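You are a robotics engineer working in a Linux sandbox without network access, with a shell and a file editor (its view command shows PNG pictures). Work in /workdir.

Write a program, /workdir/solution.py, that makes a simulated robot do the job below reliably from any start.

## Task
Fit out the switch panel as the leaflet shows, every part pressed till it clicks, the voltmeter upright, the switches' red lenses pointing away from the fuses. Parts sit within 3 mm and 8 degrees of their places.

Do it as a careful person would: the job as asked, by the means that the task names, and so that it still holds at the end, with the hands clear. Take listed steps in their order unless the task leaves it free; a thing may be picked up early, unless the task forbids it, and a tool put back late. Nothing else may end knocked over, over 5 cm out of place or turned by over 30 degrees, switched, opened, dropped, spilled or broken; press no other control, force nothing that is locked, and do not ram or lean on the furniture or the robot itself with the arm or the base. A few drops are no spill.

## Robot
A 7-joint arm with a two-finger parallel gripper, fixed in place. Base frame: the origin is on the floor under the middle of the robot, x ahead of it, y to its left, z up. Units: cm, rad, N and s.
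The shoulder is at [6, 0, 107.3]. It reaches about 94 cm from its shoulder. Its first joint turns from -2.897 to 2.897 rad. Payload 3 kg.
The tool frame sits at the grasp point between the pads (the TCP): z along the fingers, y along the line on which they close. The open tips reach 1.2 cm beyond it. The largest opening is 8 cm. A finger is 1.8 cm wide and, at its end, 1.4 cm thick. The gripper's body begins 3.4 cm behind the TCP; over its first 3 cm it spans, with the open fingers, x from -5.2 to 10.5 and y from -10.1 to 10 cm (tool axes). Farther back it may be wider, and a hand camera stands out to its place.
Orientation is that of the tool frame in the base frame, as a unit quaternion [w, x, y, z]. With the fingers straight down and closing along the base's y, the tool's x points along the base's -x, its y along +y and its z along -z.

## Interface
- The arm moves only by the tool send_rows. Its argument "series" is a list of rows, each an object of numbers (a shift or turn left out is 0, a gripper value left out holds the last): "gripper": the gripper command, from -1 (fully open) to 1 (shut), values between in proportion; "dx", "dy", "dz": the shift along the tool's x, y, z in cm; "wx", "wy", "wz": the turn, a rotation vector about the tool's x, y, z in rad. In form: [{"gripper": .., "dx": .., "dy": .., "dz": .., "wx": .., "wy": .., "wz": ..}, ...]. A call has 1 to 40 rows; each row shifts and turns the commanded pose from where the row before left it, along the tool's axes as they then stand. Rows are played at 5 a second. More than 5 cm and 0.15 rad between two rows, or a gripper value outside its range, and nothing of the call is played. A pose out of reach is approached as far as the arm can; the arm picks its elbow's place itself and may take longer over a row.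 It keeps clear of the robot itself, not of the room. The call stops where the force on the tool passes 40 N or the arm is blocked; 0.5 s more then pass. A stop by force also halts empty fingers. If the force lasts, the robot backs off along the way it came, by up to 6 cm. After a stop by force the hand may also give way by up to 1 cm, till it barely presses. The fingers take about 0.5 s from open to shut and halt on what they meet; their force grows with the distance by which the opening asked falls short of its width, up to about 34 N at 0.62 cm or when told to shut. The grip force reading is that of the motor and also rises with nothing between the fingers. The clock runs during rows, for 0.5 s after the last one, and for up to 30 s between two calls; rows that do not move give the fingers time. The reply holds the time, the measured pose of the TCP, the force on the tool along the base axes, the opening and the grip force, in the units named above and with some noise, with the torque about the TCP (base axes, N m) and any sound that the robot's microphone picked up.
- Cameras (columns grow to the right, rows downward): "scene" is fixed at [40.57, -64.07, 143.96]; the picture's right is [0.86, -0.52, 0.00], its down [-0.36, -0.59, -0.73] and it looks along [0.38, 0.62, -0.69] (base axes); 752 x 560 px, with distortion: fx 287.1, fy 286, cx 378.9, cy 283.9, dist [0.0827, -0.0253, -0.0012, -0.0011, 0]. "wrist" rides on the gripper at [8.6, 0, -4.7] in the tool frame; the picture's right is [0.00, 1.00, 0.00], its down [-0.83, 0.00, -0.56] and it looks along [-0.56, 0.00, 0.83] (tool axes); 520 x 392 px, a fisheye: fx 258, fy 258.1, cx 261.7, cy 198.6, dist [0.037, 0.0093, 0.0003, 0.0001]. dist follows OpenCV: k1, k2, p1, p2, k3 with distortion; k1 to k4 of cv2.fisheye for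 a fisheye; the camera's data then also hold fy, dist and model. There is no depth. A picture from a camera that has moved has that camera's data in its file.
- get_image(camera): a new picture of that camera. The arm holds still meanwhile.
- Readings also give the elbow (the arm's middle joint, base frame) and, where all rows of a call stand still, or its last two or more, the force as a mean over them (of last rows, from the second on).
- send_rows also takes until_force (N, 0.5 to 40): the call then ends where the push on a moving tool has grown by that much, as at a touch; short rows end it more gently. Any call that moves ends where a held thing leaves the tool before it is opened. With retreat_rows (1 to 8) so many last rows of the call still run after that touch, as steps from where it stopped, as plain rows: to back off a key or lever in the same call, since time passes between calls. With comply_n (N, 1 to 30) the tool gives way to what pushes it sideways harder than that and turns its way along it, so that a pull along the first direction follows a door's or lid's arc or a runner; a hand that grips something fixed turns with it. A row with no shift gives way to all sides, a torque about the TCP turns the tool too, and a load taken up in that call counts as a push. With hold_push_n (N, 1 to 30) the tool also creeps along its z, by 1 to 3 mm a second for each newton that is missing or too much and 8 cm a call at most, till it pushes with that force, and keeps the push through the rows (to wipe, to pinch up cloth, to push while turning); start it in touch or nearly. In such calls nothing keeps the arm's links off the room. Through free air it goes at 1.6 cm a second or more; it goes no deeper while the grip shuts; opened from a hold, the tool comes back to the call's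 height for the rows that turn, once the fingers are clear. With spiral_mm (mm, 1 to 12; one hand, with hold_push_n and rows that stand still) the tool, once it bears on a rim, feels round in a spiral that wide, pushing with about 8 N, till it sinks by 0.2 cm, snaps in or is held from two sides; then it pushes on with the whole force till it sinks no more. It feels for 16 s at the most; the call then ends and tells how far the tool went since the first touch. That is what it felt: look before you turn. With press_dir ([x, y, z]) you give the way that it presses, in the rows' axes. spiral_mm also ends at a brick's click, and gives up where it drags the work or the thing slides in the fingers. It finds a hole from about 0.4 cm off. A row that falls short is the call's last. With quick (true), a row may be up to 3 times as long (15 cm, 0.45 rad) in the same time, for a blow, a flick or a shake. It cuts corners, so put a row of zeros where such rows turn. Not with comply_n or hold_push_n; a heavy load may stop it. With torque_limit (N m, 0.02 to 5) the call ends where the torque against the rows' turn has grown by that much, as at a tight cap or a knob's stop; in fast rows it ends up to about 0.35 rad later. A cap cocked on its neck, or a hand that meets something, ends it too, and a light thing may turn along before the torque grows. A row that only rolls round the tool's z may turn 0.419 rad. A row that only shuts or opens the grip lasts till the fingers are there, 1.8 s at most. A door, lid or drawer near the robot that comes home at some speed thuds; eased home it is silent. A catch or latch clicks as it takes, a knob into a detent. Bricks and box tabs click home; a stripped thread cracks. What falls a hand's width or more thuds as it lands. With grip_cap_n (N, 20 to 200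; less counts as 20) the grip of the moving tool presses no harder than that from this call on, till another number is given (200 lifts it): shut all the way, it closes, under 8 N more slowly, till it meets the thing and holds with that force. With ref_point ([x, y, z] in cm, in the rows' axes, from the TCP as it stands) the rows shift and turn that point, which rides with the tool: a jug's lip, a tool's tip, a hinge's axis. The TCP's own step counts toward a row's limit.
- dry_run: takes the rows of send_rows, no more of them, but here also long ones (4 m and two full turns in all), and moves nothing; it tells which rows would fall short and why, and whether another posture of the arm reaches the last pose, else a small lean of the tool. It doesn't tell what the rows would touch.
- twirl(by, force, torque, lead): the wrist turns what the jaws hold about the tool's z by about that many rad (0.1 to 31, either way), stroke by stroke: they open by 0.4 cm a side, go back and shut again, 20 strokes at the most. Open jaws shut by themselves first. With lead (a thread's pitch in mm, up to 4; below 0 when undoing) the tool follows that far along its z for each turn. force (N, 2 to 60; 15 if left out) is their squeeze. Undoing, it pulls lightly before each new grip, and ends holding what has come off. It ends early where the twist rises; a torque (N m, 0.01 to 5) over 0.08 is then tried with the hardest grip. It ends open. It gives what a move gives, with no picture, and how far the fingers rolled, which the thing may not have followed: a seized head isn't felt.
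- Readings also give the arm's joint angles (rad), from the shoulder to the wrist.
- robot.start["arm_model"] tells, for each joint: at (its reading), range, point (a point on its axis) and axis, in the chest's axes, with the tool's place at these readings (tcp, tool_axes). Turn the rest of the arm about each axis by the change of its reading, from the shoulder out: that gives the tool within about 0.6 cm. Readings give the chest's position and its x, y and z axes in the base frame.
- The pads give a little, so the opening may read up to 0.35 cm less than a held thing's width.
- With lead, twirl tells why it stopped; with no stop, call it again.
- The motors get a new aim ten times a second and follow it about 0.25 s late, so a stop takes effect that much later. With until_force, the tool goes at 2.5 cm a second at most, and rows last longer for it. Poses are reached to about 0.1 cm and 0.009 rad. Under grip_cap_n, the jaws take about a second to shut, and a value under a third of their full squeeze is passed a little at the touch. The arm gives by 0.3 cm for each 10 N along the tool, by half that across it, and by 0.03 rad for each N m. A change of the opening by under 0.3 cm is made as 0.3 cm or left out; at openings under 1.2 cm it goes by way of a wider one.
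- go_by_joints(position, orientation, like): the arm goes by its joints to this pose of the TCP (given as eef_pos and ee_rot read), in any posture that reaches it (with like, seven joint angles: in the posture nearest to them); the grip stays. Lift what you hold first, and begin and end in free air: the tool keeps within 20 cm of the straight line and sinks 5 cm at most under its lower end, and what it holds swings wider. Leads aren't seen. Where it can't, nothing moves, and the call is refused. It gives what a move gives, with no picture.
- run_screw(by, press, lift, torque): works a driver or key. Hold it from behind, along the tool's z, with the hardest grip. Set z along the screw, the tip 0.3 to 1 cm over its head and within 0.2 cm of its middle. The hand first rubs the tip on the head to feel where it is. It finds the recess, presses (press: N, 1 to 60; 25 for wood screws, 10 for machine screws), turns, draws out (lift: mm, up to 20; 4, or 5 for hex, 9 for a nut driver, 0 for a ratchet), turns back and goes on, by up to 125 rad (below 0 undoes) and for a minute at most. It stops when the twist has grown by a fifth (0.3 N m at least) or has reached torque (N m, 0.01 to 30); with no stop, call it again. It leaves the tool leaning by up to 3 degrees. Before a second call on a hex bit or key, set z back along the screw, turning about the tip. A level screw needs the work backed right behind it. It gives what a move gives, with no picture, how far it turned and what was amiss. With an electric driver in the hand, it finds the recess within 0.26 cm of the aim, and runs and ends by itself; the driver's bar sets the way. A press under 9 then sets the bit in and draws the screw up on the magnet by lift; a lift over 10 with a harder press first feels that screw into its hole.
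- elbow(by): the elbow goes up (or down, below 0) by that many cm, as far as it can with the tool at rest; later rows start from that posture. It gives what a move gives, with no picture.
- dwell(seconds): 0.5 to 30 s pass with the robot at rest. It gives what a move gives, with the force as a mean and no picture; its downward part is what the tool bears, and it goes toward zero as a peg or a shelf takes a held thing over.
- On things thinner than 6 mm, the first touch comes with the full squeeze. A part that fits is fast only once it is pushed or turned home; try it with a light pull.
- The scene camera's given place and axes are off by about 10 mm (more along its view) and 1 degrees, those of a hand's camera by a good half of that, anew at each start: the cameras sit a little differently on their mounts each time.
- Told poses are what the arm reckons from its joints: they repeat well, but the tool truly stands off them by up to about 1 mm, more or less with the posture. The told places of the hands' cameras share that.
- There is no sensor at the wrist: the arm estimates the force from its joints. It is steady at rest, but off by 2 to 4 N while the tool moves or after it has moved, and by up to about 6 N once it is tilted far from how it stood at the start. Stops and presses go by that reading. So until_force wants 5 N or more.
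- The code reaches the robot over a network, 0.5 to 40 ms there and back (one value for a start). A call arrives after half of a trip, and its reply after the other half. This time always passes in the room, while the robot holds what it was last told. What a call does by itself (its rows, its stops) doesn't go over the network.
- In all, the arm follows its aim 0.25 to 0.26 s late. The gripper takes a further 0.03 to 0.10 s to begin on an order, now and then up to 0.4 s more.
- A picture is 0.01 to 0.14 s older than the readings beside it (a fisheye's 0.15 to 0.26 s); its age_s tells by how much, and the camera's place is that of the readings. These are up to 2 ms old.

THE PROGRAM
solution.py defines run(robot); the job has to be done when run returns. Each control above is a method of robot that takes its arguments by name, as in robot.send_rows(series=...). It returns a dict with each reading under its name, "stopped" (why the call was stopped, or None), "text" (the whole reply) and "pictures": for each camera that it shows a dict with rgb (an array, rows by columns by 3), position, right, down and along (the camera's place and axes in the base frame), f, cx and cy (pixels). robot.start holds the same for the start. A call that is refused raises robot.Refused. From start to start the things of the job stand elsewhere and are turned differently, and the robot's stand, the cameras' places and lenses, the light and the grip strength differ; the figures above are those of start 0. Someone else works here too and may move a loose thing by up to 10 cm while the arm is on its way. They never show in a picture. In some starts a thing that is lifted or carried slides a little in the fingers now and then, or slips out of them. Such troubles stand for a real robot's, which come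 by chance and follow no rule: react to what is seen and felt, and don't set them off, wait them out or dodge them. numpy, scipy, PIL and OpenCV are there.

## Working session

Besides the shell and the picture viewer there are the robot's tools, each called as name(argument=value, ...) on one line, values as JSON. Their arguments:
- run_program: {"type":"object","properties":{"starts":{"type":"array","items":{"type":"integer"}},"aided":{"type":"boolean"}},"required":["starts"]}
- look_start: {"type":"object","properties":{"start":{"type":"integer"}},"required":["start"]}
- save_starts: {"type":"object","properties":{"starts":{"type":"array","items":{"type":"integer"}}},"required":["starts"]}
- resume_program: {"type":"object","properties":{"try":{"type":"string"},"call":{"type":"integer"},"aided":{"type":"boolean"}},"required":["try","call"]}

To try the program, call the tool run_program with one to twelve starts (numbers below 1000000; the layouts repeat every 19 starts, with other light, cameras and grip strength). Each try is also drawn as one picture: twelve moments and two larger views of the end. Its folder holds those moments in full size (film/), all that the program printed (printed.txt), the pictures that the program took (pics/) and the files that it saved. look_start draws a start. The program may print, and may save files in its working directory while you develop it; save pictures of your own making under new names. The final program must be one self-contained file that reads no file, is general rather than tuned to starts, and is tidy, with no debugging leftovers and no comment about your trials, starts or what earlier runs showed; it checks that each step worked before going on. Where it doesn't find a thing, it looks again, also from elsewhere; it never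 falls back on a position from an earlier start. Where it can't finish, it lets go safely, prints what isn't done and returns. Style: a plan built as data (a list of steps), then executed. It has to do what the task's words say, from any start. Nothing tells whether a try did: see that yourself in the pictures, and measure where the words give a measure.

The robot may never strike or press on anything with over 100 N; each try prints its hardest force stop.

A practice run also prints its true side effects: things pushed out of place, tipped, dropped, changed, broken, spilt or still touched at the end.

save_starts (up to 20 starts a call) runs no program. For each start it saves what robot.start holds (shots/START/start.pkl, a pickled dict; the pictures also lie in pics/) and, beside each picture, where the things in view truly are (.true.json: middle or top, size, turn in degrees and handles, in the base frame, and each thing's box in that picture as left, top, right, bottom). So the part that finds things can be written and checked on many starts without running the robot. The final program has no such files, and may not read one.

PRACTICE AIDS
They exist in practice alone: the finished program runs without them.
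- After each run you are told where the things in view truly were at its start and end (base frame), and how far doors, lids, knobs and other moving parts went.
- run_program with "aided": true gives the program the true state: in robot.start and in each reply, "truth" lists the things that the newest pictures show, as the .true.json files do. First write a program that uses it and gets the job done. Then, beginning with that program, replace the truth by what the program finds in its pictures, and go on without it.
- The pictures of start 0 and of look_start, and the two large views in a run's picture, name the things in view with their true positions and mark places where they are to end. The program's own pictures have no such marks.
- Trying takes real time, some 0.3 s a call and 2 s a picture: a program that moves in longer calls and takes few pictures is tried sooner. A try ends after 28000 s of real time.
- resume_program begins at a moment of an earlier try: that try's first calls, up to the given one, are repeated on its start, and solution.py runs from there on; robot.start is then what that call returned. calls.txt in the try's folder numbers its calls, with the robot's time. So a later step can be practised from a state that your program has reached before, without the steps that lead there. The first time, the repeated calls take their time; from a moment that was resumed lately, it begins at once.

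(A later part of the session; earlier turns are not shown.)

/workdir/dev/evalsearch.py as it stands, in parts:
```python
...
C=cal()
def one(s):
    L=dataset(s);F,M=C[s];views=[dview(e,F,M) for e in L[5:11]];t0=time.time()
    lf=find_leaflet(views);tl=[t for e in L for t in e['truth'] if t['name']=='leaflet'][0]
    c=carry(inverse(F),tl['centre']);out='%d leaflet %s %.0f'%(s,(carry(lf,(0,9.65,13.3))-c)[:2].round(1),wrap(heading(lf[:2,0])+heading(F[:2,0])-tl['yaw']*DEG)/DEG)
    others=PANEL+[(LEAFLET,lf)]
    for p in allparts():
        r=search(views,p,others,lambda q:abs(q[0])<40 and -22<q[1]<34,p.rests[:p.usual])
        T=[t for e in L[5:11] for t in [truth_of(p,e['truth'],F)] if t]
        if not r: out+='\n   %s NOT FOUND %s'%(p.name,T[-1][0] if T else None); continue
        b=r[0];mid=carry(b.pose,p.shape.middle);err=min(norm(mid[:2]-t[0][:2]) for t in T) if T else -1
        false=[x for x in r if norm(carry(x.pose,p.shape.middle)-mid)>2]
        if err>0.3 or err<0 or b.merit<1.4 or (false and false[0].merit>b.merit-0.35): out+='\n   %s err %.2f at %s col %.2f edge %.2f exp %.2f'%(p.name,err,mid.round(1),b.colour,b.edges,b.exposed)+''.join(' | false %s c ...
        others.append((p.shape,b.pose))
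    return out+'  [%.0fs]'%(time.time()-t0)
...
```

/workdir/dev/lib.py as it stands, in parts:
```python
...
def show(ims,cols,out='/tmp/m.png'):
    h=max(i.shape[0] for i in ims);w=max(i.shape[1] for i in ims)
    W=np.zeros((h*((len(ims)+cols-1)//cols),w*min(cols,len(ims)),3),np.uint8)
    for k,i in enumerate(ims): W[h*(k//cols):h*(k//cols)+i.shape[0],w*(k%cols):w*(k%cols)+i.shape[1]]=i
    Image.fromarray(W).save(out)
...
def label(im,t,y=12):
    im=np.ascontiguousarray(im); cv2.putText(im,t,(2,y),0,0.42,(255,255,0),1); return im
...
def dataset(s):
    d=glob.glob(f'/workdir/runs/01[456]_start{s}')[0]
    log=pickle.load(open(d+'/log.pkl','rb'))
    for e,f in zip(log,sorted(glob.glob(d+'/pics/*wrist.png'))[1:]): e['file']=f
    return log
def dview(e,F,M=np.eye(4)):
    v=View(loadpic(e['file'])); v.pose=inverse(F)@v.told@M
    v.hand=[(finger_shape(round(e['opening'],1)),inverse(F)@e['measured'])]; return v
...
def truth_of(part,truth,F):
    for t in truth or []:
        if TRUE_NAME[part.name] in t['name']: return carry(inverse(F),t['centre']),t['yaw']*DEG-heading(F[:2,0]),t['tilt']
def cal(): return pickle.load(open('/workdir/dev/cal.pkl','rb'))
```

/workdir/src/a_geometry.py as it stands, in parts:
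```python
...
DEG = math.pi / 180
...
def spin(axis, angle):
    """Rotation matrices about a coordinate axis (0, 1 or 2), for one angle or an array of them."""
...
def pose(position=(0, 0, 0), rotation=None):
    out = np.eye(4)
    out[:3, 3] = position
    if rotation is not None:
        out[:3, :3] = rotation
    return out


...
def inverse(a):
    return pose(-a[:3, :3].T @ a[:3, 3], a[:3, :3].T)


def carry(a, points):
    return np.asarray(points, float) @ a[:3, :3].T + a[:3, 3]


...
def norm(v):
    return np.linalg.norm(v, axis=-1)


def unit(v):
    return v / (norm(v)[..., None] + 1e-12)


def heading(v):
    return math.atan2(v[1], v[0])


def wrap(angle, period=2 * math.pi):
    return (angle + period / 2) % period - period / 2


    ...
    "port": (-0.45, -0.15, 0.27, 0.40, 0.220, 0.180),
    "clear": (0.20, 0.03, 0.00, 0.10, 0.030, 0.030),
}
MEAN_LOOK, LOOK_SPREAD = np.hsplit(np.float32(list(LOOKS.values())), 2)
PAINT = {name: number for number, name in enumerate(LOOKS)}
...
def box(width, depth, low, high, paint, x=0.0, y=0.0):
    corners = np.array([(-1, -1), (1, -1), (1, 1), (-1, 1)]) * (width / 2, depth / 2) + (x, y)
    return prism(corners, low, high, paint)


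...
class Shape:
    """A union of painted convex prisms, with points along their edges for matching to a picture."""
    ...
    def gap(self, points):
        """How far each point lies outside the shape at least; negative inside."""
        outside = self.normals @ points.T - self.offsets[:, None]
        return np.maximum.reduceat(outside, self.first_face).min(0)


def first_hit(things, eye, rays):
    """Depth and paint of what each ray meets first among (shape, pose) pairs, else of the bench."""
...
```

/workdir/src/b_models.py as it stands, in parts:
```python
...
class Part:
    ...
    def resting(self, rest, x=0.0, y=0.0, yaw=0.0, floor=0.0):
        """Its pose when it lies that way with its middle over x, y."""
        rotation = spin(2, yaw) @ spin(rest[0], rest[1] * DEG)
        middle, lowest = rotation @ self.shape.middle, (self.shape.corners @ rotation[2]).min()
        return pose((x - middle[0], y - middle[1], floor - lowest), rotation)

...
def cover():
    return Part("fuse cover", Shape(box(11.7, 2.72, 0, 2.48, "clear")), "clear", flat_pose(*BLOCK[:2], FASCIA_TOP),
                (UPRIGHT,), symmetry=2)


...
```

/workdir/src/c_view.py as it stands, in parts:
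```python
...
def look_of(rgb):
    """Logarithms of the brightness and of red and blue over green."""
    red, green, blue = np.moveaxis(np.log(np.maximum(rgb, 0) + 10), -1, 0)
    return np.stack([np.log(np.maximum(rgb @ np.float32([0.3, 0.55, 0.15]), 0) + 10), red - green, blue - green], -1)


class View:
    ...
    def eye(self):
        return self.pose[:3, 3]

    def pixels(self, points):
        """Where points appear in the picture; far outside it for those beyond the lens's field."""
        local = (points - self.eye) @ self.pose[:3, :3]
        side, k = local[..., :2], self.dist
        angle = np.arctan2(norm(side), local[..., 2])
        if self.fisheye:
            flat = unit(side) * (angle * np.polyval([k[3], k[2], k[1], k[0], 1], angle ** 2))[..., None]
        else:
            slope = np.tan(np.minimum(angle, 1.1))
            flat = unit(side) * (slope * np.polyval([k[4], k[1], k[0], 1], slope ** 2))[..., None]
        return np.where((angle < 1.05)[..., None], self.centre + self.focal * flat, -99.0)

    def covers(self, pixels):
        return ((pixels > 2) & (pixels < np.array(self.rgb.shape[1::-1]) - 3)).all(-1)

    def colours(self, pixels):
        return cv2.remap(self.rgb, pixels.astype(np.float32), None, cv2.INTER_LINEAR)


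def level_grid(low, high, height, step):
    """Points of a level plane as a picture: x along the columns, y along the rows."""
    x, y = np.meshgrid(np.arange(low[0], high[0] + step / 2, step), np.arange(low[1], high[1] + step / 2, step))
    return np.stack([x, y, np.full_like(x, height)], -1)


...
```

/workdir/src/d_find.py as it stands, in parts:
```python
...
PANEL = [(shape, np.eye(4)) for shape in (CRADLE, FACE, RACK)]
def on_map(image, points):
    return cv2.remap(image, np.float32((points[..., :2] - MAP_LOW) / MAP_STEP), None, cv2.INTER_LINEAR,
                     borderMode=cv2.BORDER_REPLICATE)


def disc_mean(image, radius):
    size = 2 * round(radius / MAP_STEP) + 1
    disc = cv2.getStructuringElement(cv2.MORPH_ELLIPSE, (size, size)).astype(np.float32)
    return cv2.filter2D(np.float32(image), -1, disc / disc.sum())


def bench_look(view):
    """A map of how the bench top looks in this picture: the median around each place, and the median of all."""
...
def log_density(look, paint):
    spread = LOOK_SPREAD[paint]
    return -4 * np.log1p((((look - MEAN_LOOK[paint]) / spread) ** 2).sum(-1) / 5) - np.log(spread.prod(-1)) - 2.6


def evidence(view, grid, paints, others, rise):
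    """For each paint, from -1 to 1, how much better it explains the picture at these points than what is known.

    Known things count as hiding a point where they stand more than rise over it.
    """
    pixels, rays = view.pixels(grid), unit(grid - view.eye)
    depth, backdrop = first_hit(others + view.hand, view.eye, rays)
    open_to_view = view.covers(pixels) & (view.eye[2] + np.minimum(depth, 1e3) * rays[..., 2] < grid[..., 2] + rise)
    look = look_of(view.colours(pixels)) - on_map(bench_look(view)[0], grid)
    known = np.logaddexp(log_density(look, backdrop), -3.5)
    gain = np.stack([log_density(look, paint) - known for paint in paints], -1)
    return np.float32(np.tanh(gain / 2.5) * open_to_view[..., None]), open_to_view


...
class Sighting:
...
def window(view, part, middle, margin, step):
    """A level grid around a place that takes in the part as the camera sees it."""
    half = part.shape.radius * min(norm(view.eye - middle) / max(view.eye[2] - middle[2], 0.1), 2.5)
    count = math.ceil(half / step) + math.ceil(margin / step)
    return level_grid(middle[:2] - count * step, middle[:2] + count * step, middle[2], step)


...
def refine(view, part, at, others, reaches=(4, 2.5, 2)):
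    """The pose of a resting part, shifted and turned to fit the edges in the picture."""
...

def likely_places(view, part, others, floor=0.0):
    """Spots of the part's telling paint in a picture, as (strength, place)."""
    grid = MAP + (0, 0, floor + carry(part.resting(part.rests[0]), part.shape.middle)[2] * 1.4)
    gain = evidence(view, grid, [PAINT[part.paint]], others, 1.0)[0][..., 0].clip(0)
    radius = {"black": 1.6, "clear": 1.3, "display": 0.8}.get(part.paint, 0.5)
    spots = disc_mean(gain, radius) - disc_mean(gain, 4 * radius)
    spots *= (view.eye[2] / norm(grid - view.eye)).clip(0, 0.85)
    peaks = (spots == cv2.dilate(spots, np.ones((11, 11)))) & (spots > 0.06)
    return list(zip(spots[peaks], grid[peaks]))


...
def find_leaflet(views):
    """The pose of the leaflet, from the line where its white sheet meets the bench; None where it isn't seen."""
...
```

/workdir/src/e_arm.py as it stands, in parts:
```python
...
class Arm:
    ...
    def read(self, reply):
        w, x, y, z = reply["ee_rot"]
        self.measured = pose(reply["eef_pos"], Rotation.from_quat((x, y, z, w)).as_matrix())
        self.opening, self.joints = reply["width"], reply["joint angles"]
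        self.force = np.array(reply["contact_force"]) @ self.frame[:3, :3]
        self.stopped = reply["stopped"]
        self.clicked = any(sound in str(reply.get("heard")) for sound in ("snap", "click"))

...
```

View /tmp/m.png

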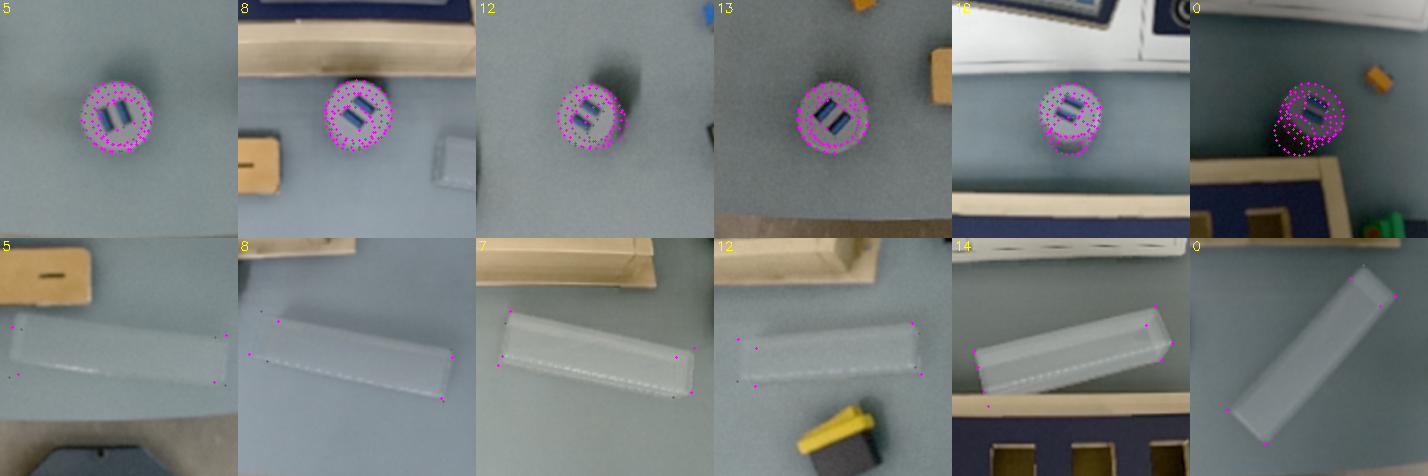

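```bash
cd /workdir; cat > /tmp/d.py <<'E'
exec(open('/workdir/dev/lib.py').read())
C=cal(); ims=[]
p=cover()
for s in range(19):
    L=dataset(s);F,M=C[s];out=''
    T=[t for e in L for t in [truth_of(p,e['truth'],F)] if t][-1]
    at=p.resting(UPRIGHT,*T[0][:2],T[1]); R=[]
    for k,e in enumerate(L):
        if k>10 and e['tag']!='fuse cover': continue
        v=dview(e,F,M)
        g=window(v,p,carry(at,p.shape.middle),0,0.2); d,pa=first_hit([(p.shape,at)],v.eye,unit(g-v.eye)); d2,_=first_hit(PANEL+v.hand,v.eye,unit(g-v.eye))
        ins=np.isfinite(d); ok=ins&np.isinf(d2)&v.covers(v.pixels(g))
        if ok.sum()<0.8*ins.sum() or not ins.any(): continue
        look=look_of(v.colours(v.pixels(g)))-on_map(bench_look(v)[0],g)
        R.append((math.degrees(math.asin(unit(v.eye-T[0])[2])),np.median(look[ok][:,0]),'*' if k>10 else ''))
    print(s,' '.join('%.0f:%.2f%s'%r for r in sorted(R)))
E
python /tmp/d.py
```

```text
0 42:0.18 43:0.16 54:0.12 55:0.22* 59:0.07 74:0.24 75:0.27
1 37:0.08 40:0.05 51:0.01 57:0.11* 57:0.13 63:0.10 65:0.08 67:0.17
2 54:0.08 56:0.13* 61:0.18 65:0.23 70:0.12
3 43:0.20 46:0.14 58:0.05 58:0.16* 60:0.05 61:0.22 73:0.15 76:0.19
4 27:0.19 33:0.09 40:0.18 48:0.31 49:0.10 55:0.09 57:0.05 58:0.10*
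5 44:0.05 45:0.01 49:0.02 50:0.03 51:0.02 55:0.03* 70:0.08 88:0.06
6 41:0.03 50:0.11 51:0.07 55:0.07* 64:0.08 67:0.09 69:0.08
7 40:0.14 42:0.13 53:0.04* 57:0.05 59:0.19 62:0.07 69:0.12 70:0.17
8 47:0.01 56:0.02* 60:0.01 60:0.02 73:0.02
9 28:-0.02 41:0.03 46:0.02 58:0.30* 68:0.13
10 33:0.20 34:0.28 43:0.22 46:0.25 50:0.26 54:0.27 56:0.29 56:0.23* 83:0.23
11 45:0.02 50:0.01 57:0.29* 79:0.12
12 39:0.18 53:0.14 57:0.14* 57:0.20 58:0.10 65:0.15 66:0.11 68:0.18
13 42:0.00 54:0.08 57:0.09 58:0.17* 80:0.14
14 42:0.07 46:0.25 53:0.29 55:0.34* 58:0.18 59:0.25 64:0.29
15 40:0.08 43:0.08 56:0.09* 58:0.09 61:0.10 63:0.12 64:0.13 65:0.13 69:0.13
16 39:0.02 42:0.04 54:0.08* 56:0.10 58:0.11 61:0.07 64:0.10 65:0.09 69:0.10
17 31:0.10 40:0.10 41:0.14 43:0.07 49:0.11 56:0.17* 60:0.16 71:0.14
18 32:0.07 36:0.16 37:0.05 51:0.11 54:0.20 54:0.19 57:0.22* 59:0.22 81:0.22
```

```bash
cd /workdir; cat > /tmp/d.py <<'E'
exec(open('/workdir/dev/lib.py').read())
C=cal(); ims=[]
p=cover()
for s in (5,8,7,6,16,9):
    L=dataset(s);F,M=C[s]
    T=[t for e in L for t in [truth_of(p,e['truth'],F)] if t][-1]
    v=dview([e for e in L if e['tag']=='fuse cover'][0],F,M)
    c=v.pixels(T[0]).astype(int); im=v.rgb[max(c[1]-80,0):c[1]+80,c[0]-120:c[0]+120]
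    im=(im-np.median(im,(0,1)))*4+110
    ims.append(label(cv2.resize(im.clip(0,255).astype(np.uint8),None,fx=2,fy=2,interpolation=cv2.INTER_CUBIC)[::-1,::-1],str(s)))
show(ims,3)
E
python /tmp/d.py
```

```text
(no output)
```

View /tmp/m.png

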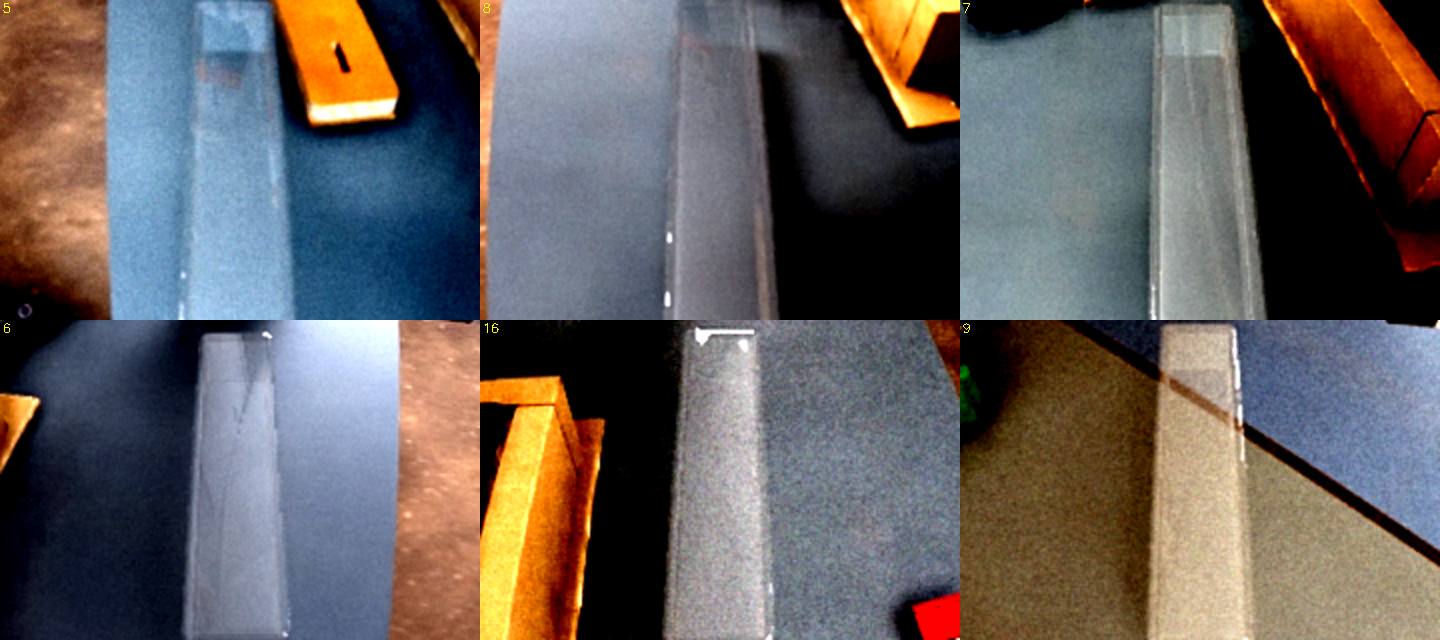

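```bash
cd /workdir; python - <<'E'
s=open('src/a_geometry.py').read()
s=s.replace('"clear": (0.20, 0.03, 0.00, 0.10, 0.030, 0.030)','"clear": (0.05, 0.01, 0.00, 0.10, 0.030, 0.030)')
open('src/a_geometry.py','w').write(s)
s=open('src/c_view.py').read()
s=s.replace('''    def pixels(self, points):''','''    @functools.cached_property
    def sheen(self):
        """How much brighter each pixel is than the like-coloured ones around it: this shows clear plastic."""
        look = look_of(cv2.GaussianBlur(self.rgb, (0, 0), 1.0)) * np.float32([1, 2, 2])
        return np.ascontiguousarray((look - cv2.bilateralFilter(look, 41, 0.25, 14))[..., 0])

    def pixels(self, points):''')
open('src/c_view.py','w').write(s)
s=open('src/d_find.py').read()
s=s.replace('''    gain = np.stack([log_density(look, paint) - known for paint in paints], -1)
''','''    gain = np.stack([log_density(look, paint) - known if paint != PAINT["clear"] else
                     np.minimum(cv2.remap(view.sheen, np.float32(pixels), None, cv2.INTER_LINEAR) * 250 - 0.5, known)
                     for paint in paints], -1)
''')
s=s.replace('''    gain = evidence(view, grid, [PAINT[part.paint]], others, 1.0)[0][..., 0].clip(0)
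    radius = {"black": 1.6, "clear": 1.3, "display": 0.8}.get(part.paint, 0.5)
    spots = disc_mean(gain, radius) - disc_mean(gain, 4 * radius)
    spots *= (view.eye[2] / norm(grid - view.eye)).clip(0, 0.85)
''','''    gain = evidence(view, grid, [PAINT[part.paint], *np.unique(part.shape.paints)], others, 1.0)[0].clip(0)
    radii = {"black": 1.6, "clear": 1.3, "display": 0.8}.get(part.paint, 0.5), min(0.55 * part.shape.radius, 2)
    telling, whole = ((disc_mean(image, radius) - disc_mean(image, 3 * radius)).clip(0)
                      for image, radius in zip((gain[..., 0], gain.max(-1)), radii))
    spots = np.sqrt(telling * whole) * (view.eye[2] / norm(grid - view.eye)).clip(0, 0.85)
''')
open('src/d_find.py','w').write(s)
s=open('dev/evalsearch.py').read()
s=s.replace("lambda q:abs(q[0])<40 and -22<q[1]<34","lambda q:abs(q[0])<40 and -21<q[1]<36 and KO.gap(q[None])[0]>0 and LEAFLET.gap(carry(inverse(lf),q[None]))[0]>0.3").replace("def one(s):","KO=Shape(*KEEP_OUT)\ndef one(s):")
open('dev/evalsearch.py','w').write(s)
E
export OMP_NUM_THREADS=1 OPENBLAS_NUM_THREADS=1; python dev/evalsearch.py | sed 's/leaflet \[.*\] -\?[0-9]*//'
```

```text
0 
   fuse cover err 0.17 at [  6.5 -14.8   1.2] col 0.50 edge 0.92 exp 1.00 | false [-41.3  -4.9   1.2] col 0.66 edge 0.63  [11s]
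1 
   fuse cover err 53.79 at [-41.6  -5.    1.2] col 0.65 edge 0.59 exp 1.00 | false [-5.9 13.3  1.2] col 0.49 edge 0.56  [13s]
2 
   fuse cover err 11.81 at [  1.3 -15.6   1.2] col 0.34 edge 0.41 exp 1.00  [13s]
3 
   fuse cover err 15.80 at [20.7 -5.5  1.2] col 0.35 edge 0.40 exp 1.00 | false [-21.3   0.6   1.2] col 0.29 edge 0.42  [14s]
4 
   fuse cover err 13.27 at [-2.7 12.8  1.2] col 0.57 edge 0.62 exp 0.96 | false [-17.6  -2.1   1.2] col 0.54 edge 0.43  [12s]
5 
   fuse cover err 43.39 at [-41.3  -5.1   1.2] col 0.75 edge 0.55 exp 1.00 | false [15.4  9.6  1.2] col 0.42 edge 0.60  [10s]
6 
   fuse cover err 12.27 at [20.5 -9.2  1.2] col 0.63 edge 0.56 exp 1.00 | false [20.8  0.   1.2] col 0.47 edge 0.37  [9s]
7 
   fuse cover err 50.49 at [-41.4  -5.    1.2] col 0.67 edge 0.64 exp 1.00  [13s]
8 
   fuse cover err 56.13 at [-41.4  -5.2   1.2] col 0.58 edge 0.48 exp 1.00 | false [42.9 -6.9  1.2] col 0.39 edge 0.42  [9s]
9 
   fuse cover err 72.00 at [-41.7  -5.2   1.2] col 0.55 edge 0.67 exp 0.94 | false [  3.1 -14.4   1.2] col 0.34 edge 0.44  [14s]
10 
   fuse cover err 12.06 at [-12.1  -8.    1.2] col 0.72 edge 0.53 exp 0.68 | false [-25.3  -4.2   1.2] col 0.35 edge 0.50  [9s]
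11 
   fuse cover err 69.23 at [-41.5  -5.    1.2] col 0.60 edge 0.57 exp 0.98 | false [  6.7 -10.3   1.2] col 0.42 edge 0.69  [10s]
12 
   fuse cover err 31.20 at [-6.9 12.6  1.2] col 0.78 edge 0.63 exp 1.00 | false [-41.5  -5.    1.2] col 0.66 edge 0.45  [12s]
13 
   fuse cover err 60.62 at [-41.6  -5.    1.2] col 0.45 edge 0.65 exp 0.99 | false [16.5  0.7  1.2] col 0.30 edge 0.52  [15s]
14 
   fuse cover err 30.13 at [-20.7  -8.1   1.2] col 0.55 edge 0.69 exp 0.98 | false [  7.8 -11.3   1.2] col 0.69 edge 0.52  [14s]
15 
   red fuse err 0.86 at [13.7 11.2  0.2] col 0.81 edge 0.78 exp 1.00
   fuse cover err 51.72 at [-41.5  -5.    1.2] col 0.59 edge 0.66 exp 0.99 | false [-17.1  -3.9   1.2] col 0.56 edge 0.59  [14s]
16 
   fuse cover err 52.07 at [-41.6  -5.    1.2] col 0.67 edge 0.64 exp 1.00 | false [-11.3  12.1   1.2] col 0.65 edge 0.65  [13s]
17 
   fuse cover err 23.85 at [  4.8 -15.3   1.2] col 0.44 edge 0.38 exp 1.00 | false [12.5 -9.7  1.2] col 0.43 edge 0.45  [11s]
18 
   orange fuse err 0.77 at [11.8 13.9  0.2] col 0.71 edge 0.61 exp 1.00
   fuse cover err 60.36 at [-41.7  -5.2   1.2] col 0.67 edge 0.50 exp 0.99 | false [ -0.3 -14.9   1.2] col 0.31 edge 0.39  [11s]
```

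```bash
cd /workdir; cat > /tmp/d.py <<'E'
exec(open('/workdir/dev/lib.py').read())
C=cal(); ims=[]
for s,k in ((5,7),(8,8),(6,8),(1,8),(9,8),(4,9)):
    L=dataset(s);F,M=C[s]
    v=dview(L[k],F,M)
    ims.append(label(np.repeat((v.sheen*2500+128).clip(0,255).astype(np.uint8)[::-1,::-1,None],3,2),str(s)))
show(ims,3)
E
python /tmp/d.py
```

```text
(no output)
```

View /tmp/m.png

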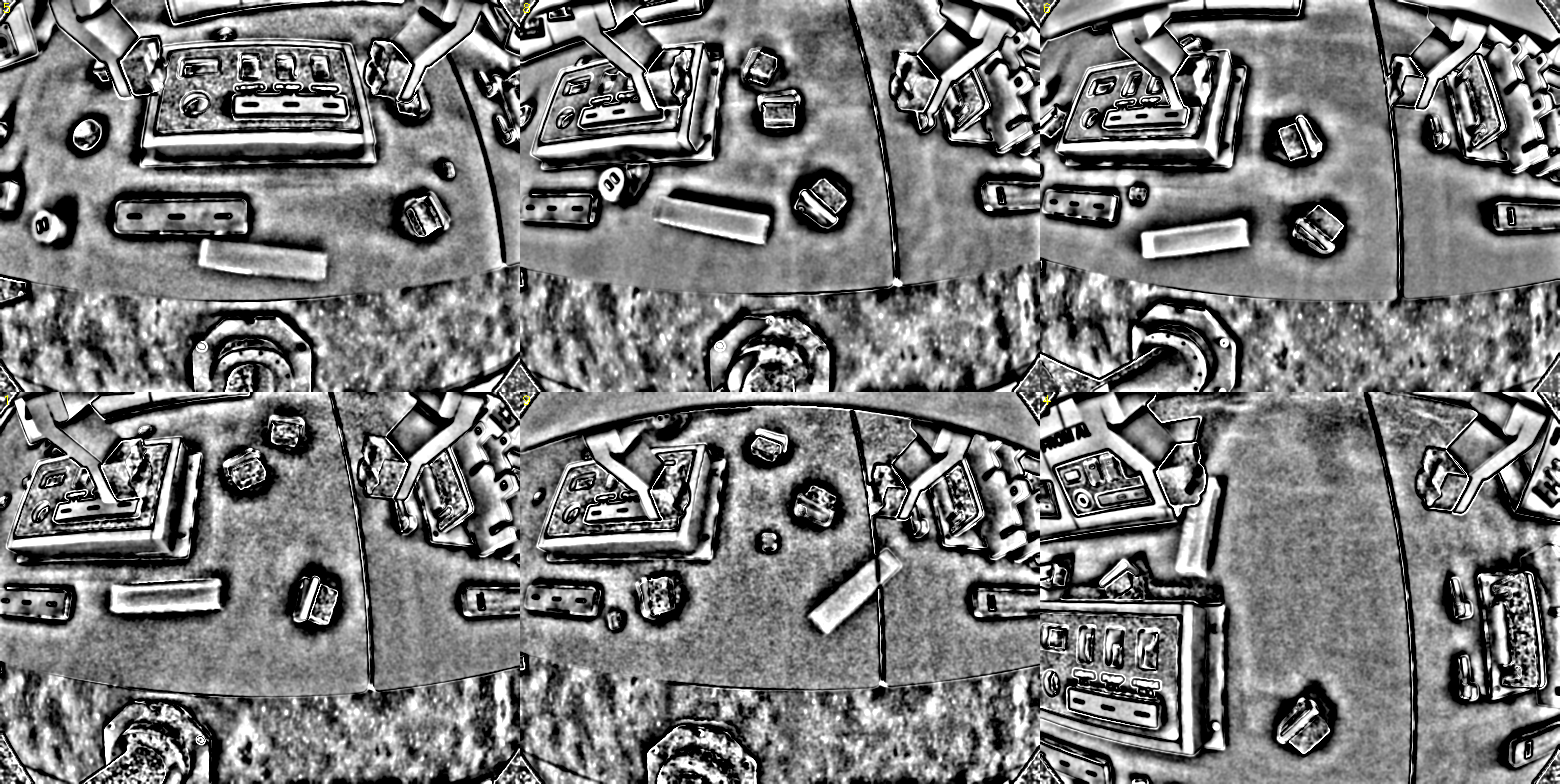

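```bash
cd /workdir; python - <<'E'
s=open('src/c_view.py').read()
a=s.index("    @functools.cached_property\n    def sheen"); b=s.index("    def pixels(self")
s=s[:a]+s[b:]
open('src/c_view.py','w').write(s)
s=open('src/d_find.py').read()
s=s.replace('''    gain = np.stack([log_density(look, paint) - known if paint != PAINT["clear"] else
                     np.minimum(cv2.remap(view.sheen, np.float32(pixels), None, cv2.INTER_LINEAR) * 250 - 0.5, known)
                     for paint in paints], -1)
''','''    gain = np.stack([log_density(look, paint) - known for paint in paints], -1)
''')
s=s.replace('{"black": 1.6, "clear": 1.3, "display": 0.8}','{"black": 1.6, "display": 0.8}')
s=s.replace('''def likely_places(''','''def match_outline(views, part, others, low, high, floor, step, yaws):
    """The best sighting of a clear box, which shows only as a sharp step in brightness all round its outline."""
    size = part.shape.high - part.shape.low
    low, high = np.asarray(low) - part.shape.radius, np.asarray(high) + part.shape.radius
    layers = []
    for view, level in itertools.product(views, (0, 1)):
        grid = level_grid(low, high, floor + level * size[2], step)
        pixels, rays = view.pixels(grid), unit(grid - view.eye)
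        look = look_of(cv2.remap(cv2.GaussianBlur(view.rgb, (0, 0), 1.0), np.float32(pixels), None, cv2.INTER_LINEAR))
        depth, backdrop = first_hit(others + view.hand, view.eye, rays)
        seen = view.covers(pixels) & (depth > norm(grid - view.eye) - 0.5) & (rays[..., 2] < -0.5)
        plain = cv2.erode(np.uint8(seen & (log_density(look - on_map(bench_look(view)[0], grid), backdrop) > -1)), None)
        sharp = cv2.GaussianBlur(look[..., 0], (0, 0), 0.08 / step) - cv2.GaussianBlur(look[..., 0], (0, 0), 0.6 / step)
        slope = np.stack(np.gradient(sharp, step)[::-1], -1) * plain[..., None]
        layers.append((slope, np.float32(rays[..., :2] * (2 * level - 1)), np.float32(seen)))
    reach = math.ceil(part.shape.radius / step)
    around = level_grid([-reach * step] * 2, [reach * step] * 2, 0, step)
    best = Sighting(None, 0, -1, 0, 0)
    for yaw in yaws:
        sides = []
        for quarter in range(4):
            axes = spin(2, yaw + quarter * math.pi / 2)
            outward, (depth, length) = np.float32(axes[:2, 0]), np.roll(size[:2], quarter) / 2
            counts = [seen * (away @ outward > 0) for _, away, seen in layers]
            steps = sum(np.tanh(slope @ outward * -20) * count for (slope, _, _), count in zip(layers, counts))
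            x, y, _ = np.moveaxis(around @ axes, -1, 0)
            line = (1 - abs(x - depth) / step).clip(0) * (abs(y) < length - 0.1)
            sides.append(cv2.filter2D(steps / (sum(counts) + 0.15 * len(views) - 0.1), -1, line / line.sum(),
                                      borderType=cv2.BORDER_CONSTANT))
        score = (sum(sides) + 2 * np.minimum(sides[1], sides[3])) / 6
        if score.max() > best.colour:
            at = part.resting(UPRIGHT, *grid.reshape(-1, 3)[score.argmax(), :2], yaw, floor)
            best = Sighting(at, score.max(), score.max(), 2 * score.max(), 1.0)
    return best


def likely_places(''')
open('src/d_find.py','w').write(s)
E
cat > /tmp/d.py <<'E'
exec(open('/workdir/dev/lib.py').read())
C=cal(); p=cover()
def one(s):
    L=dataset(s);F,M=C[s];views=[dview(e,F,M) for e in L[5:11]];t0=time.time()
    T=[t for e in L[5:11] for t in [truth_of(p,e['truth'],F)] if t][-1]
    others=PANEL+[(LEAFLET,find_leaflet(views))]
    b=match_outline(views,p,others,(-33,-20),(36,28),0,0.25,np.arange(0,180,5)*DEG)
    t1=time.time()-t0
    f=match_outline(views,p,others+[(Shape(box(13,4,0,3.2,'hand')),p.resting(UPRIGHT,*T[0][:2],T[1]))],(-33,-20),(36,28),0,0.25,np.arange(0,180,5)*DEG)
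    v=dview([e for e in L if e['tag']=='fuse cover'][0],F,M)
    c=match_outline([v],p,others,T[0][:2]-3,T[0][:2]+3,0,0.15,np.arange(0,180,4)*DEG)
    d=match_outline([v],p,others,c.pose[:2,3]-.3,c.pose[:2,3]+.3,0,0.05,heading(c.pose[:2,0])+np.arange(-3,3.1,0.5)*DEG)
    r=refine(v,p,c.pose,others,(3,2,2))
    e=lambda b:'(%.2f %.2f %.1f)'%(*((b.pose[:3,3]-T[0])@spin(2,T[1]))[:2],wrap(heading(b.pose[:2,0])-T[1],math.pi)/DEG)
    return '%d survey %.2f %s false %.2f %s [%.0fs] close %.2f %s fine %.2f %s edges %.2f %s'%(s,b.colour,e(b),f.colour,f.pose[:2,3].round(),t1,c.colour,e(c),d.colour,e(d),r.edges,e(r))
import multiprocessing as mp
cv2.setNumThreads(1)
with mp.Pool(2) as P:
    for o in P.imap(one,range(19)): print(o)
E
export OMP_NUM_THREADS=1 OPENBLAS_NUM_THREADS=1; python /tmp/d.py
```

```text
0 survey 0.56 (0.00 -0.08 1.0) false 0.39 [-9. -9.] [4s] close 0.86 (0.34 -0.10 0.0) fine 0.94 (0.19 -0.14 -0.5) edges 0.91 (0.31 -0.07 0.5)
1 survey 0.50 (-0.12 -0.08 0.9) false 0.34 [-9. -9.] [5s] close 0.76 (0.02 0.02 -0.1) fine 0.87 (0.04 0.08 0.4) edges 0.86 (0.01 -0.04 -0.5)
2 survey 0.46 (6.18 21.86 87.0) false 0.46 [-9. -9.] [5s] close 0.82 (0.02 0.13 -1.0) fine 0.92 (-0.01 0.07 0.0) edges 0.90 (0.06 0.09 -0.2)
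3 survey 0.48 (0.01 -0.11 -2.0) false 0.34 [-7. -9.] [4s] close 0.87 (-0.17 0.03 -1.0) fine 0.95 (-0.19 0.02 0.0) edges 0.89 (-0.19 -0.03 0.0)
4 survey 0.39 (-26.94 18.00 -87.0) false 0.39 [-9. -9.] [5s] close 0.87 (0.03 -0.17 1.0) fine 0.95 (-0.11 -0.09 0.5) edges 0.90 (0.06 -0.13 0.5)
5 survey 0.44 (9.92 -7.15 8.0) false 0.44 [-9. -9.] [4s] close 0.73 (0.28 0.02 0.0) fine 0.88 (0.21 0.05 0.5) edges 0.61 (0.24 0.06 -0.3)
6 survey 0.32 (0.02 0.01 -2.0) false 0.31 [18. -3.] [3s] close 0.73 (0.05 0.16 0.0) fine 0.84 (0.17 0.15 0.5) edges 0.51 (0.18 0.16 0.8)
7 survey 0.55 (0.10 0.07 -2.0) false 0.39 [-10.  -9.] [4s] close 0.82 (-0.13 -0.01 1.0) fine 0.92 (-0.13 0.06 1.0) edges 0.92 (-0.17 0.01 0.5)
8 survey 0.42 (22.89 -0.81 11.0) false 0.42 [-8. -9.] [5s] close 0.63 (-3.22 -0.03 -1.0) fine 0.66 (-3.18 -0.09 -0.5) edges 0.39 (-3.21 -0.00 -0.4)
9 survey 0.38 (28.37 -26.33 -40.0) false 0.38 [-9. -9.] [4s] close 0.39 (-0.02 -0.00 0.0) fine 0.76 (-0.12 -0.01 -0.5) edges 0.90 (-0.07 0.07 0.2)
10 survey 0.75 (-0.14 -0.08 1.0) false 0.37 [-7. -9.] [5s] close 0.87 (-0.14 0.09 1.0) fine 0.94 (-0.09 0.03 -1.0) edges 0.99 (-0.07 0.07 0.0)
11 survey 0.37 (28.82 -18.77 -21.0) false 0.37 [-7. -9.] [4s] close 0.35 (-0.02 -0.01 -1.0) fine 0.70 (0.07 -0.01 -0.5) edges 0.82 (0.04 0.04 -0.3)
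12 survey 0.47 (1.72 -0.03 -1.0) false 0.39 [-7. -9.] [5s] close 0.68 (-0.59 -0.07 2.0) fine 0.82 (-0.57 -0.01 0.5) edges 0.77 (-0.62 -0.08 -0.2)
13 survey 0.35 (0.08 0.08 0.0) false 0.35 [-9. -9.] [5s] close 0.88 (-0.13 -0.04 1.0) fine 0.95 (-0.14 0.03 0.0) edges 0.82 (-0.17 -0.01 -0.4)
14 survey 0.56 (0.01 -0.06 -0.0) false 0.35 [-7. -9.] [4s] close 0.75 (0.02 0.01 1.0) fine 0.95 (-0.07 0.00 -1.0) edges 1.00 (-0.10 -0.06 -0.2)
15 survey 0.68 (-0.01 0.07 1.9) false 0.38 [-8. -9.] [4s] close 0.83 (0.02 0.02 0.9) fine 0.87 (0.13 -0.12 0.4) edges 0.97 (0.00 -0.07 -0.1)
16 survey 0.43 (6.28 -22.42 -4.0) false 0.43 [ 4. 11.] [3s] close 0.79 (-0.32 -0.02 1.0) fine 0.93 (-0.29 0.06 -0.5) edges 0.83 (-0.32 0.07 -0.6)
17 survey 0.57 (0.07 0.03 2.0) false 0.33 [-15. -10.] [3s] close 0.95 (-0.00 0.02 -0.0) fine 0.95 (-0.04 0.01 -0.5) edges 0.99 (0.03 -0.00 -0.6)
18 survey 0.64 (-0.07 0.21 -1.0) false 0.33 [-7. -9.] [3s] close 0.92 (0.01 0.13 2.0) fine 0.95 (0.08 0.12 0.0) edges 1.00 (0.02 0.10 -0.0)
```

```bash
cd /workdir; cat > /tmp/d2.py <<'E'
exec(open('/workdir/dev/lib.py').read())
C=cal(); p=cover(); ims=[]
for s,k in ((9,None),(11,None),(8,None),(12,None),(5,7),(8,8),(2,8),(2,7)):
    L=dataset(s);F,M=C[s]
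    T=[t for e in L[5:11] for t in [truth_of(p,e['truth'],F)] if t][-1]
    view=dview([e for e in L if e['tag']=='fuse cover'][0] if k is None else L[k],F,M); step=0.1
    c=T[0][:2] if (s,k)!=(2,7) else np.array([-9,-9.])
    grid=level_grid(c-9,c+9,0,step)
    pixels, rays = view.pixels(grid), unit(grid - view.eye)
    look = look_of(cv2.remap(cv2.GaussianBlur(view.rgb, (0, 0), 1.0), np.float32(pixels), None, cv2.INTER_LINEAR))
    depth, backdrop = first_hit(PANEL + view.hand, view.eye, rays)
    seen = view.covers(pixels) & (depth > norm(grid - view.eye) - 0.5) & (rays[..., 2] < -0.5)
    plain = cv2.erode(np.uint8(seen & (log_density(look - on_map(bench_look(view)[0], grid), backdrop) > -1)), None)
    sharp = cv2.GaussianBlur(look[..., 0], (0, 0), 0.08 / step) - cv2.GaussianBlur(look[..., 0], (0, 0), 0.6 / step)
    im=np.repeat((sharp*2500+128).clip(0,255).astype(np.uint8)[...,None],3,2); im[plain==0,0]=255
    for q in carry(p.resting(UPRIGHT,*T[0][:2],T[1]),p.shape.corners):
        q=view.eye+(q-view.eye)*view.eye[2]/(view.eye[2]-q[2]); cv2.circle(im,tuple(((q[:2]-c+9)/step).round().astype(int).tolist()),1,(0,255,0),-1)
    ims.append(label(cv2.resize(im[::-1],None,fx=2,fy=2),str(s)))
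show(ims,4)
E
python /tmp/d2.py
```

```text
(no output)
```

View /tmp/m.png

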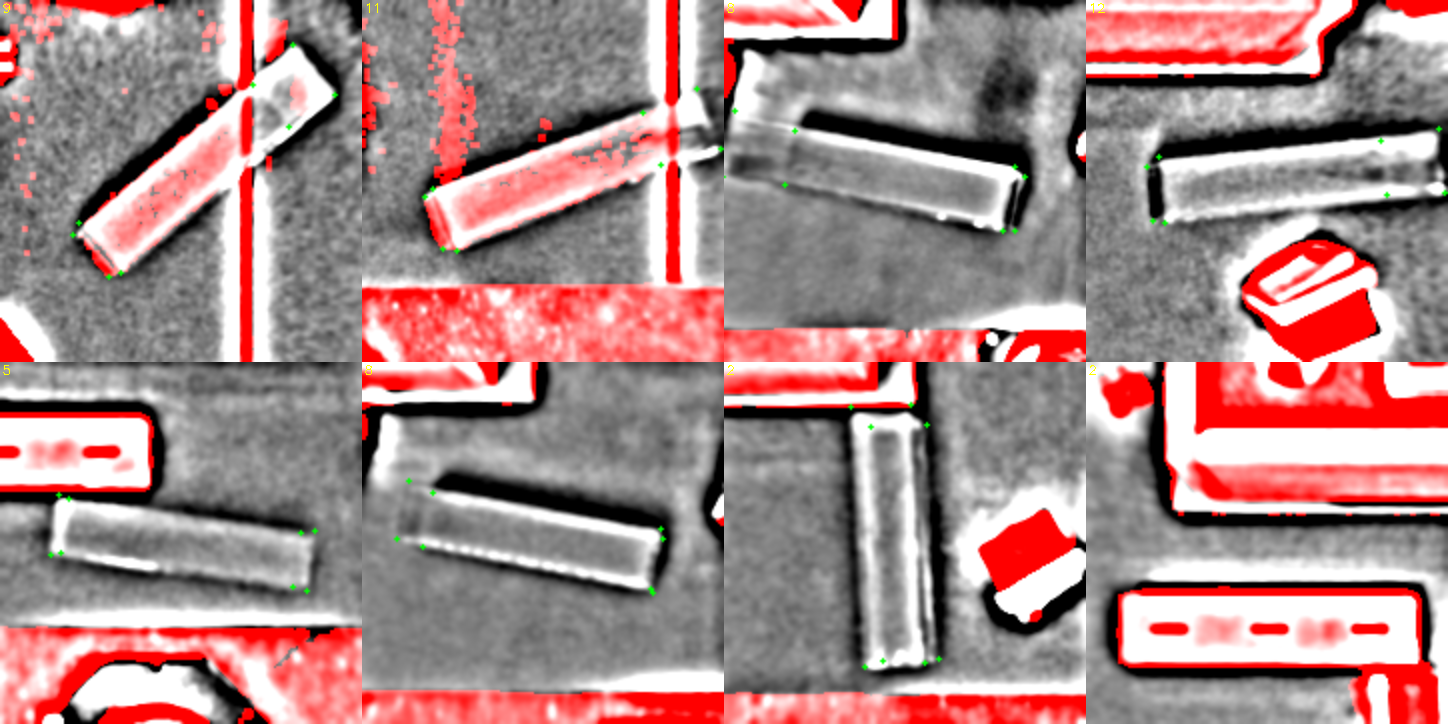

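```bash
cd /workdir; python - <<'E'
s=open('src/d_find.py').read()
a=s.index("def match_outline("); b=s.index("def likely_places(")
s=s[:a]+'''def match_outline(view, part, place, margin, others, floor, step, yaws):
    """The best sighting of a clear box, which shows only as slight but sharp steps in brightness at its edges."""
    size, reach = part.shape.high - part.shape.low, math.ceil(part.shape.radius / step)
    around = level_grid([-reach * step] * 2, [reach * step] * 2, 0, step)
    span, smooth, slopes = margin + reach * step, cv2.GaussianBlur(view.rgb, (0, 0), 1.0), []
    for height in (floor, floor + size[2]):
        grid = level_grid(place[:2] - span, place[:2] + span, height, step)
        pixels, rays = view.pixels(grid), unit(grid - view.eye)
        look = look_of(cv2.remap(smooth, np.float32(pixels), None, cv2.INTER_LINEAR))
        depth, backdrop = first_hit(others + view.hand, view.eye, rays)
        odd = abs(look - on_map(bench_look(view)[0], grid) - MEAN_LOOK[backdrop]) > (0.9, 0.2, 0.25) + LOOK_SPREAD[backdrop]
        plain = view.covers(pixels) & (depth > norm(grid - view.eye) - 0.5) & ~odd.any(-1)
        slope = np.stack(np.gradient(cv2.GaussianBlur(look[..., 0], (0, 0), 0.08 / step), step)[::-1], -1)
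        plain = cv2.erode(np.uint8(plain), None)[..., None]
        slope = np.tanh(slope * 5) * plain
        slopes.append(np.tanh((slope - cv2.GaussianBlur(slope, (0, 0), 0.4 / step)) * 5) * plain)
    best = Sighting(None, 0, -1, 0, 0)
    for yaw in yaws:
        sides = []
        for quarter in range(4):
            axes = spin(2, yaw + quarter * math.pi / 2)
            (x, y, _), (depth, length) = np.moveaxis(around @ axes, -1, 0), np.roll(size[:2], quarter) / 2
            line = (1 - abs(x - depth) / step).clip(0) * (abs(y) < length - 0.1)
            foot, top = (cv2.filter2D(slope @ np.float32(-axes[:2, 0]), -1, line / line.sum()) for slope in slopes)
            faces_eye = (view.eye - grid) @ axes[:, 0] > depth
            outer, inner = np.where(faces_eye, foot, top), np.where(faces_eye, top, foot)
            sides.append((np.maximum(outer, -0.6 * outer * (quarter % 2 == 0)) + 0.3 * abs(inner)) / 1.3)
        score = ((sum(sides) + 2 * np.minimum(sides[1], sides[3])) / 6)[reach:-reach, reach:-reach]
        if score.max() > best.colour:
            at = part.resting(UPRIGHT, *grid[reach:-reach, reach:-reach].reshape(-1, 3)[score.argmax(), :2], yaw, floor)
            best = Sighting(at, score.max(), score.max(), score.max(), 1.0)
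    return best


'''+s[b:]
open('src/d_find.py','w').write(s)
E
cat > /tmp/d.py <<'E'
exec(open('/workdir/dev/lib.py').read())
C=cal(); p=cover()
def one(s):
    L=dataset(s);F,M=C[s];views=[dview(e,F,M) for e in L[5:11]];t0=time.time()
    T=[t for e in L[5:11] for t in [truth_of(p,e['truth'],F)] if t][-1]
    others=PANEL+[(LEAFLET,find_leaflet(views))]
    def fine(v,c): return match_outline(v,p,c.pose[:3,3],0.4,others,0,0.07,heading(c.pose[:2,0])+np.arange(-3,3.1,0.75)*DEG)
    B=[fine(v,match_outline(v,p,np.array(t),13,others,0,0.2,np.arange(0,180,4)*DEG)) for v,t in zip(views,((-21,10),(-21,-9),(0,-9),(21,-9),(21,10),(0,11)))]
    t1=time.time()-t0
    good=[b for b in B if norm((b.pose[:3,3]-T[0])[:2])<3.5]; bad=max([b for b in B if all(b is not g for g in good)],key=lambda b:b.colour)
    v=dview([e for e in L if e['tag']=='fuse cover'][0],F,M)
    d=fine(v,match_outline(v,p,T[0],4,others,0,0.2,np.arange(0,180,4)*DEG))
    e=lambda b:'%.2f(%.2f %.2f %.1f)'%(b.colour,*((b.pose[:3,3]-T[0])@spin(2,T[1]))[:2],wrap(heading(b.pose[:2,0])-T[1],math.pi)/DEG)
    return '%d survey %s false %.2f %s [%.0fs] close %s'%(s,' '.join(map(e,good)),bad.colour,bad.pose[:2,3].round(),t1,e(d))
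import multiprocessing as mp
cv2.setNumThreads(1)
with mp.Pool(2) as P:
    for o in P.imap(one,range(19)): print(o)
E
export OMP_NUM_THREADS=1 OPENBLAS_NUM_THREADS=1; python /tmp/d.py
```

```text
0 survey 1.33(0.01 -0.05 0.0) false 0.60 [-9. -9.] [11s] close 1.26(0.22 -0.09 0.8)
1 survey 0.85(-0.39 -0.06 0.7) 0.94(-0.12 -0.01 -0.1) false 0.58 [-9. -9.] [12s] close 0.92(0.10 0.08 0.7)
2 survey 0.75(-0.24 0.02 -1.0) 0.96(-0.17 0.01 -0.2) false 0.65 [-9. -9.] [12s] close 0.95(-0.05 0.05 0.5)
3 survey 1.10(-0.13 -0.19 0.5) false 0.61 [ -8. -10.] [11s] close 1.07(-0.14 -0.12 0.5)
4 survey 0.63(-0.07 -0.20 0.3) 0.51(-0.08 -0.07 0.3) false 0.69 [ -9. -14.] [10s] close 0.92(-0.05 -0.02 0.3)
5 survey 0.98(-0.04 0.06 0.0) false 0.67 [-9. -9.] [11s] close 0.94(0.25 0.02 0.0)
6 survey 0.94(0.58 0.10 0.0) 1.07(0.02 0.02 0.0) false 0.62 [ -9. -10.] [9s] close 0.91(0.12 0.13 0.0)
7 survey 1.03(0.04 0.04 0.3) 1.00(-0.07 -0.05 0.3) false 0.67 [-10. -14.] [11s] close 0.98(-0.11 -0.01 0.3)
8 survey 0.88(0.02 0.10 -0.2) false 0.67 [ -8. -10.] [12s] close 0.73(0.54 -0.12 -1.7)
9 survey 1.26(-0.11 -0.04 0.0) false 0.63 [-9. -9.] [11s] close 1.24(-0.17 0.03 0.0)
10 survey 1.29(-0.26 0.05 -0.5) 1.15(-0.11 0.02 0.2) false 0.61 [-7. -9.] [11s] close 1.24(-0.03 -0.00 0.2)
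11 survey 1.08(0.14 0.00 -0.2) false 0.63 [-9. -9.] [10s] close 1.05(0.04 -0.04 -1.0)
12 survey 0.85(-0.21 0.02 0.3) 0.77(-0.14 -0.06 -0.5) false 0.65 [-9. -9.] [11s] close 0.92(-0.05 0.03 0.5)
13 survey 1.25(-0.00 0.09 -0.5) false 0.65 [ -7. -10.] [10s] close 1.16(-0.17 0.10 -0.5)
14 survey 0.92(-0.15 0.06 0.2) false 0.68 [-9. -9.] [7s] close 1.13(-0.09 0.12 -0.5)
15 survey 0.88(0.14 -0.11 0.9) 0.87(0.14 -0.11 0.2) false 0.64 [ -9. -10.] [9s] close 0.92(0.08 -0.12 0.2)
16 survey 0.87(-0.13 -0.01 -0.5) 0.89(0.00 -0.01 -0.5) false 0.69 [ -8. -14.] [9s] close 0.89(-0.30 -0.03 -0.5)
17 survey 1.28(0.12 -0.04 -0.0) 0.81(-1.53 -0.01 -0.0) false 0.70 [ -9. -14.] [9s] close 1.31(-0.11 0.11 -0.8)
18 survey 0.96(0.04 -0.01 -0.5) 1.00(-0.10 -0.03 -0.5) false 0.62 [ -8. -10.] [11s] close 1.00(0.01 0.12 -0.5)
```

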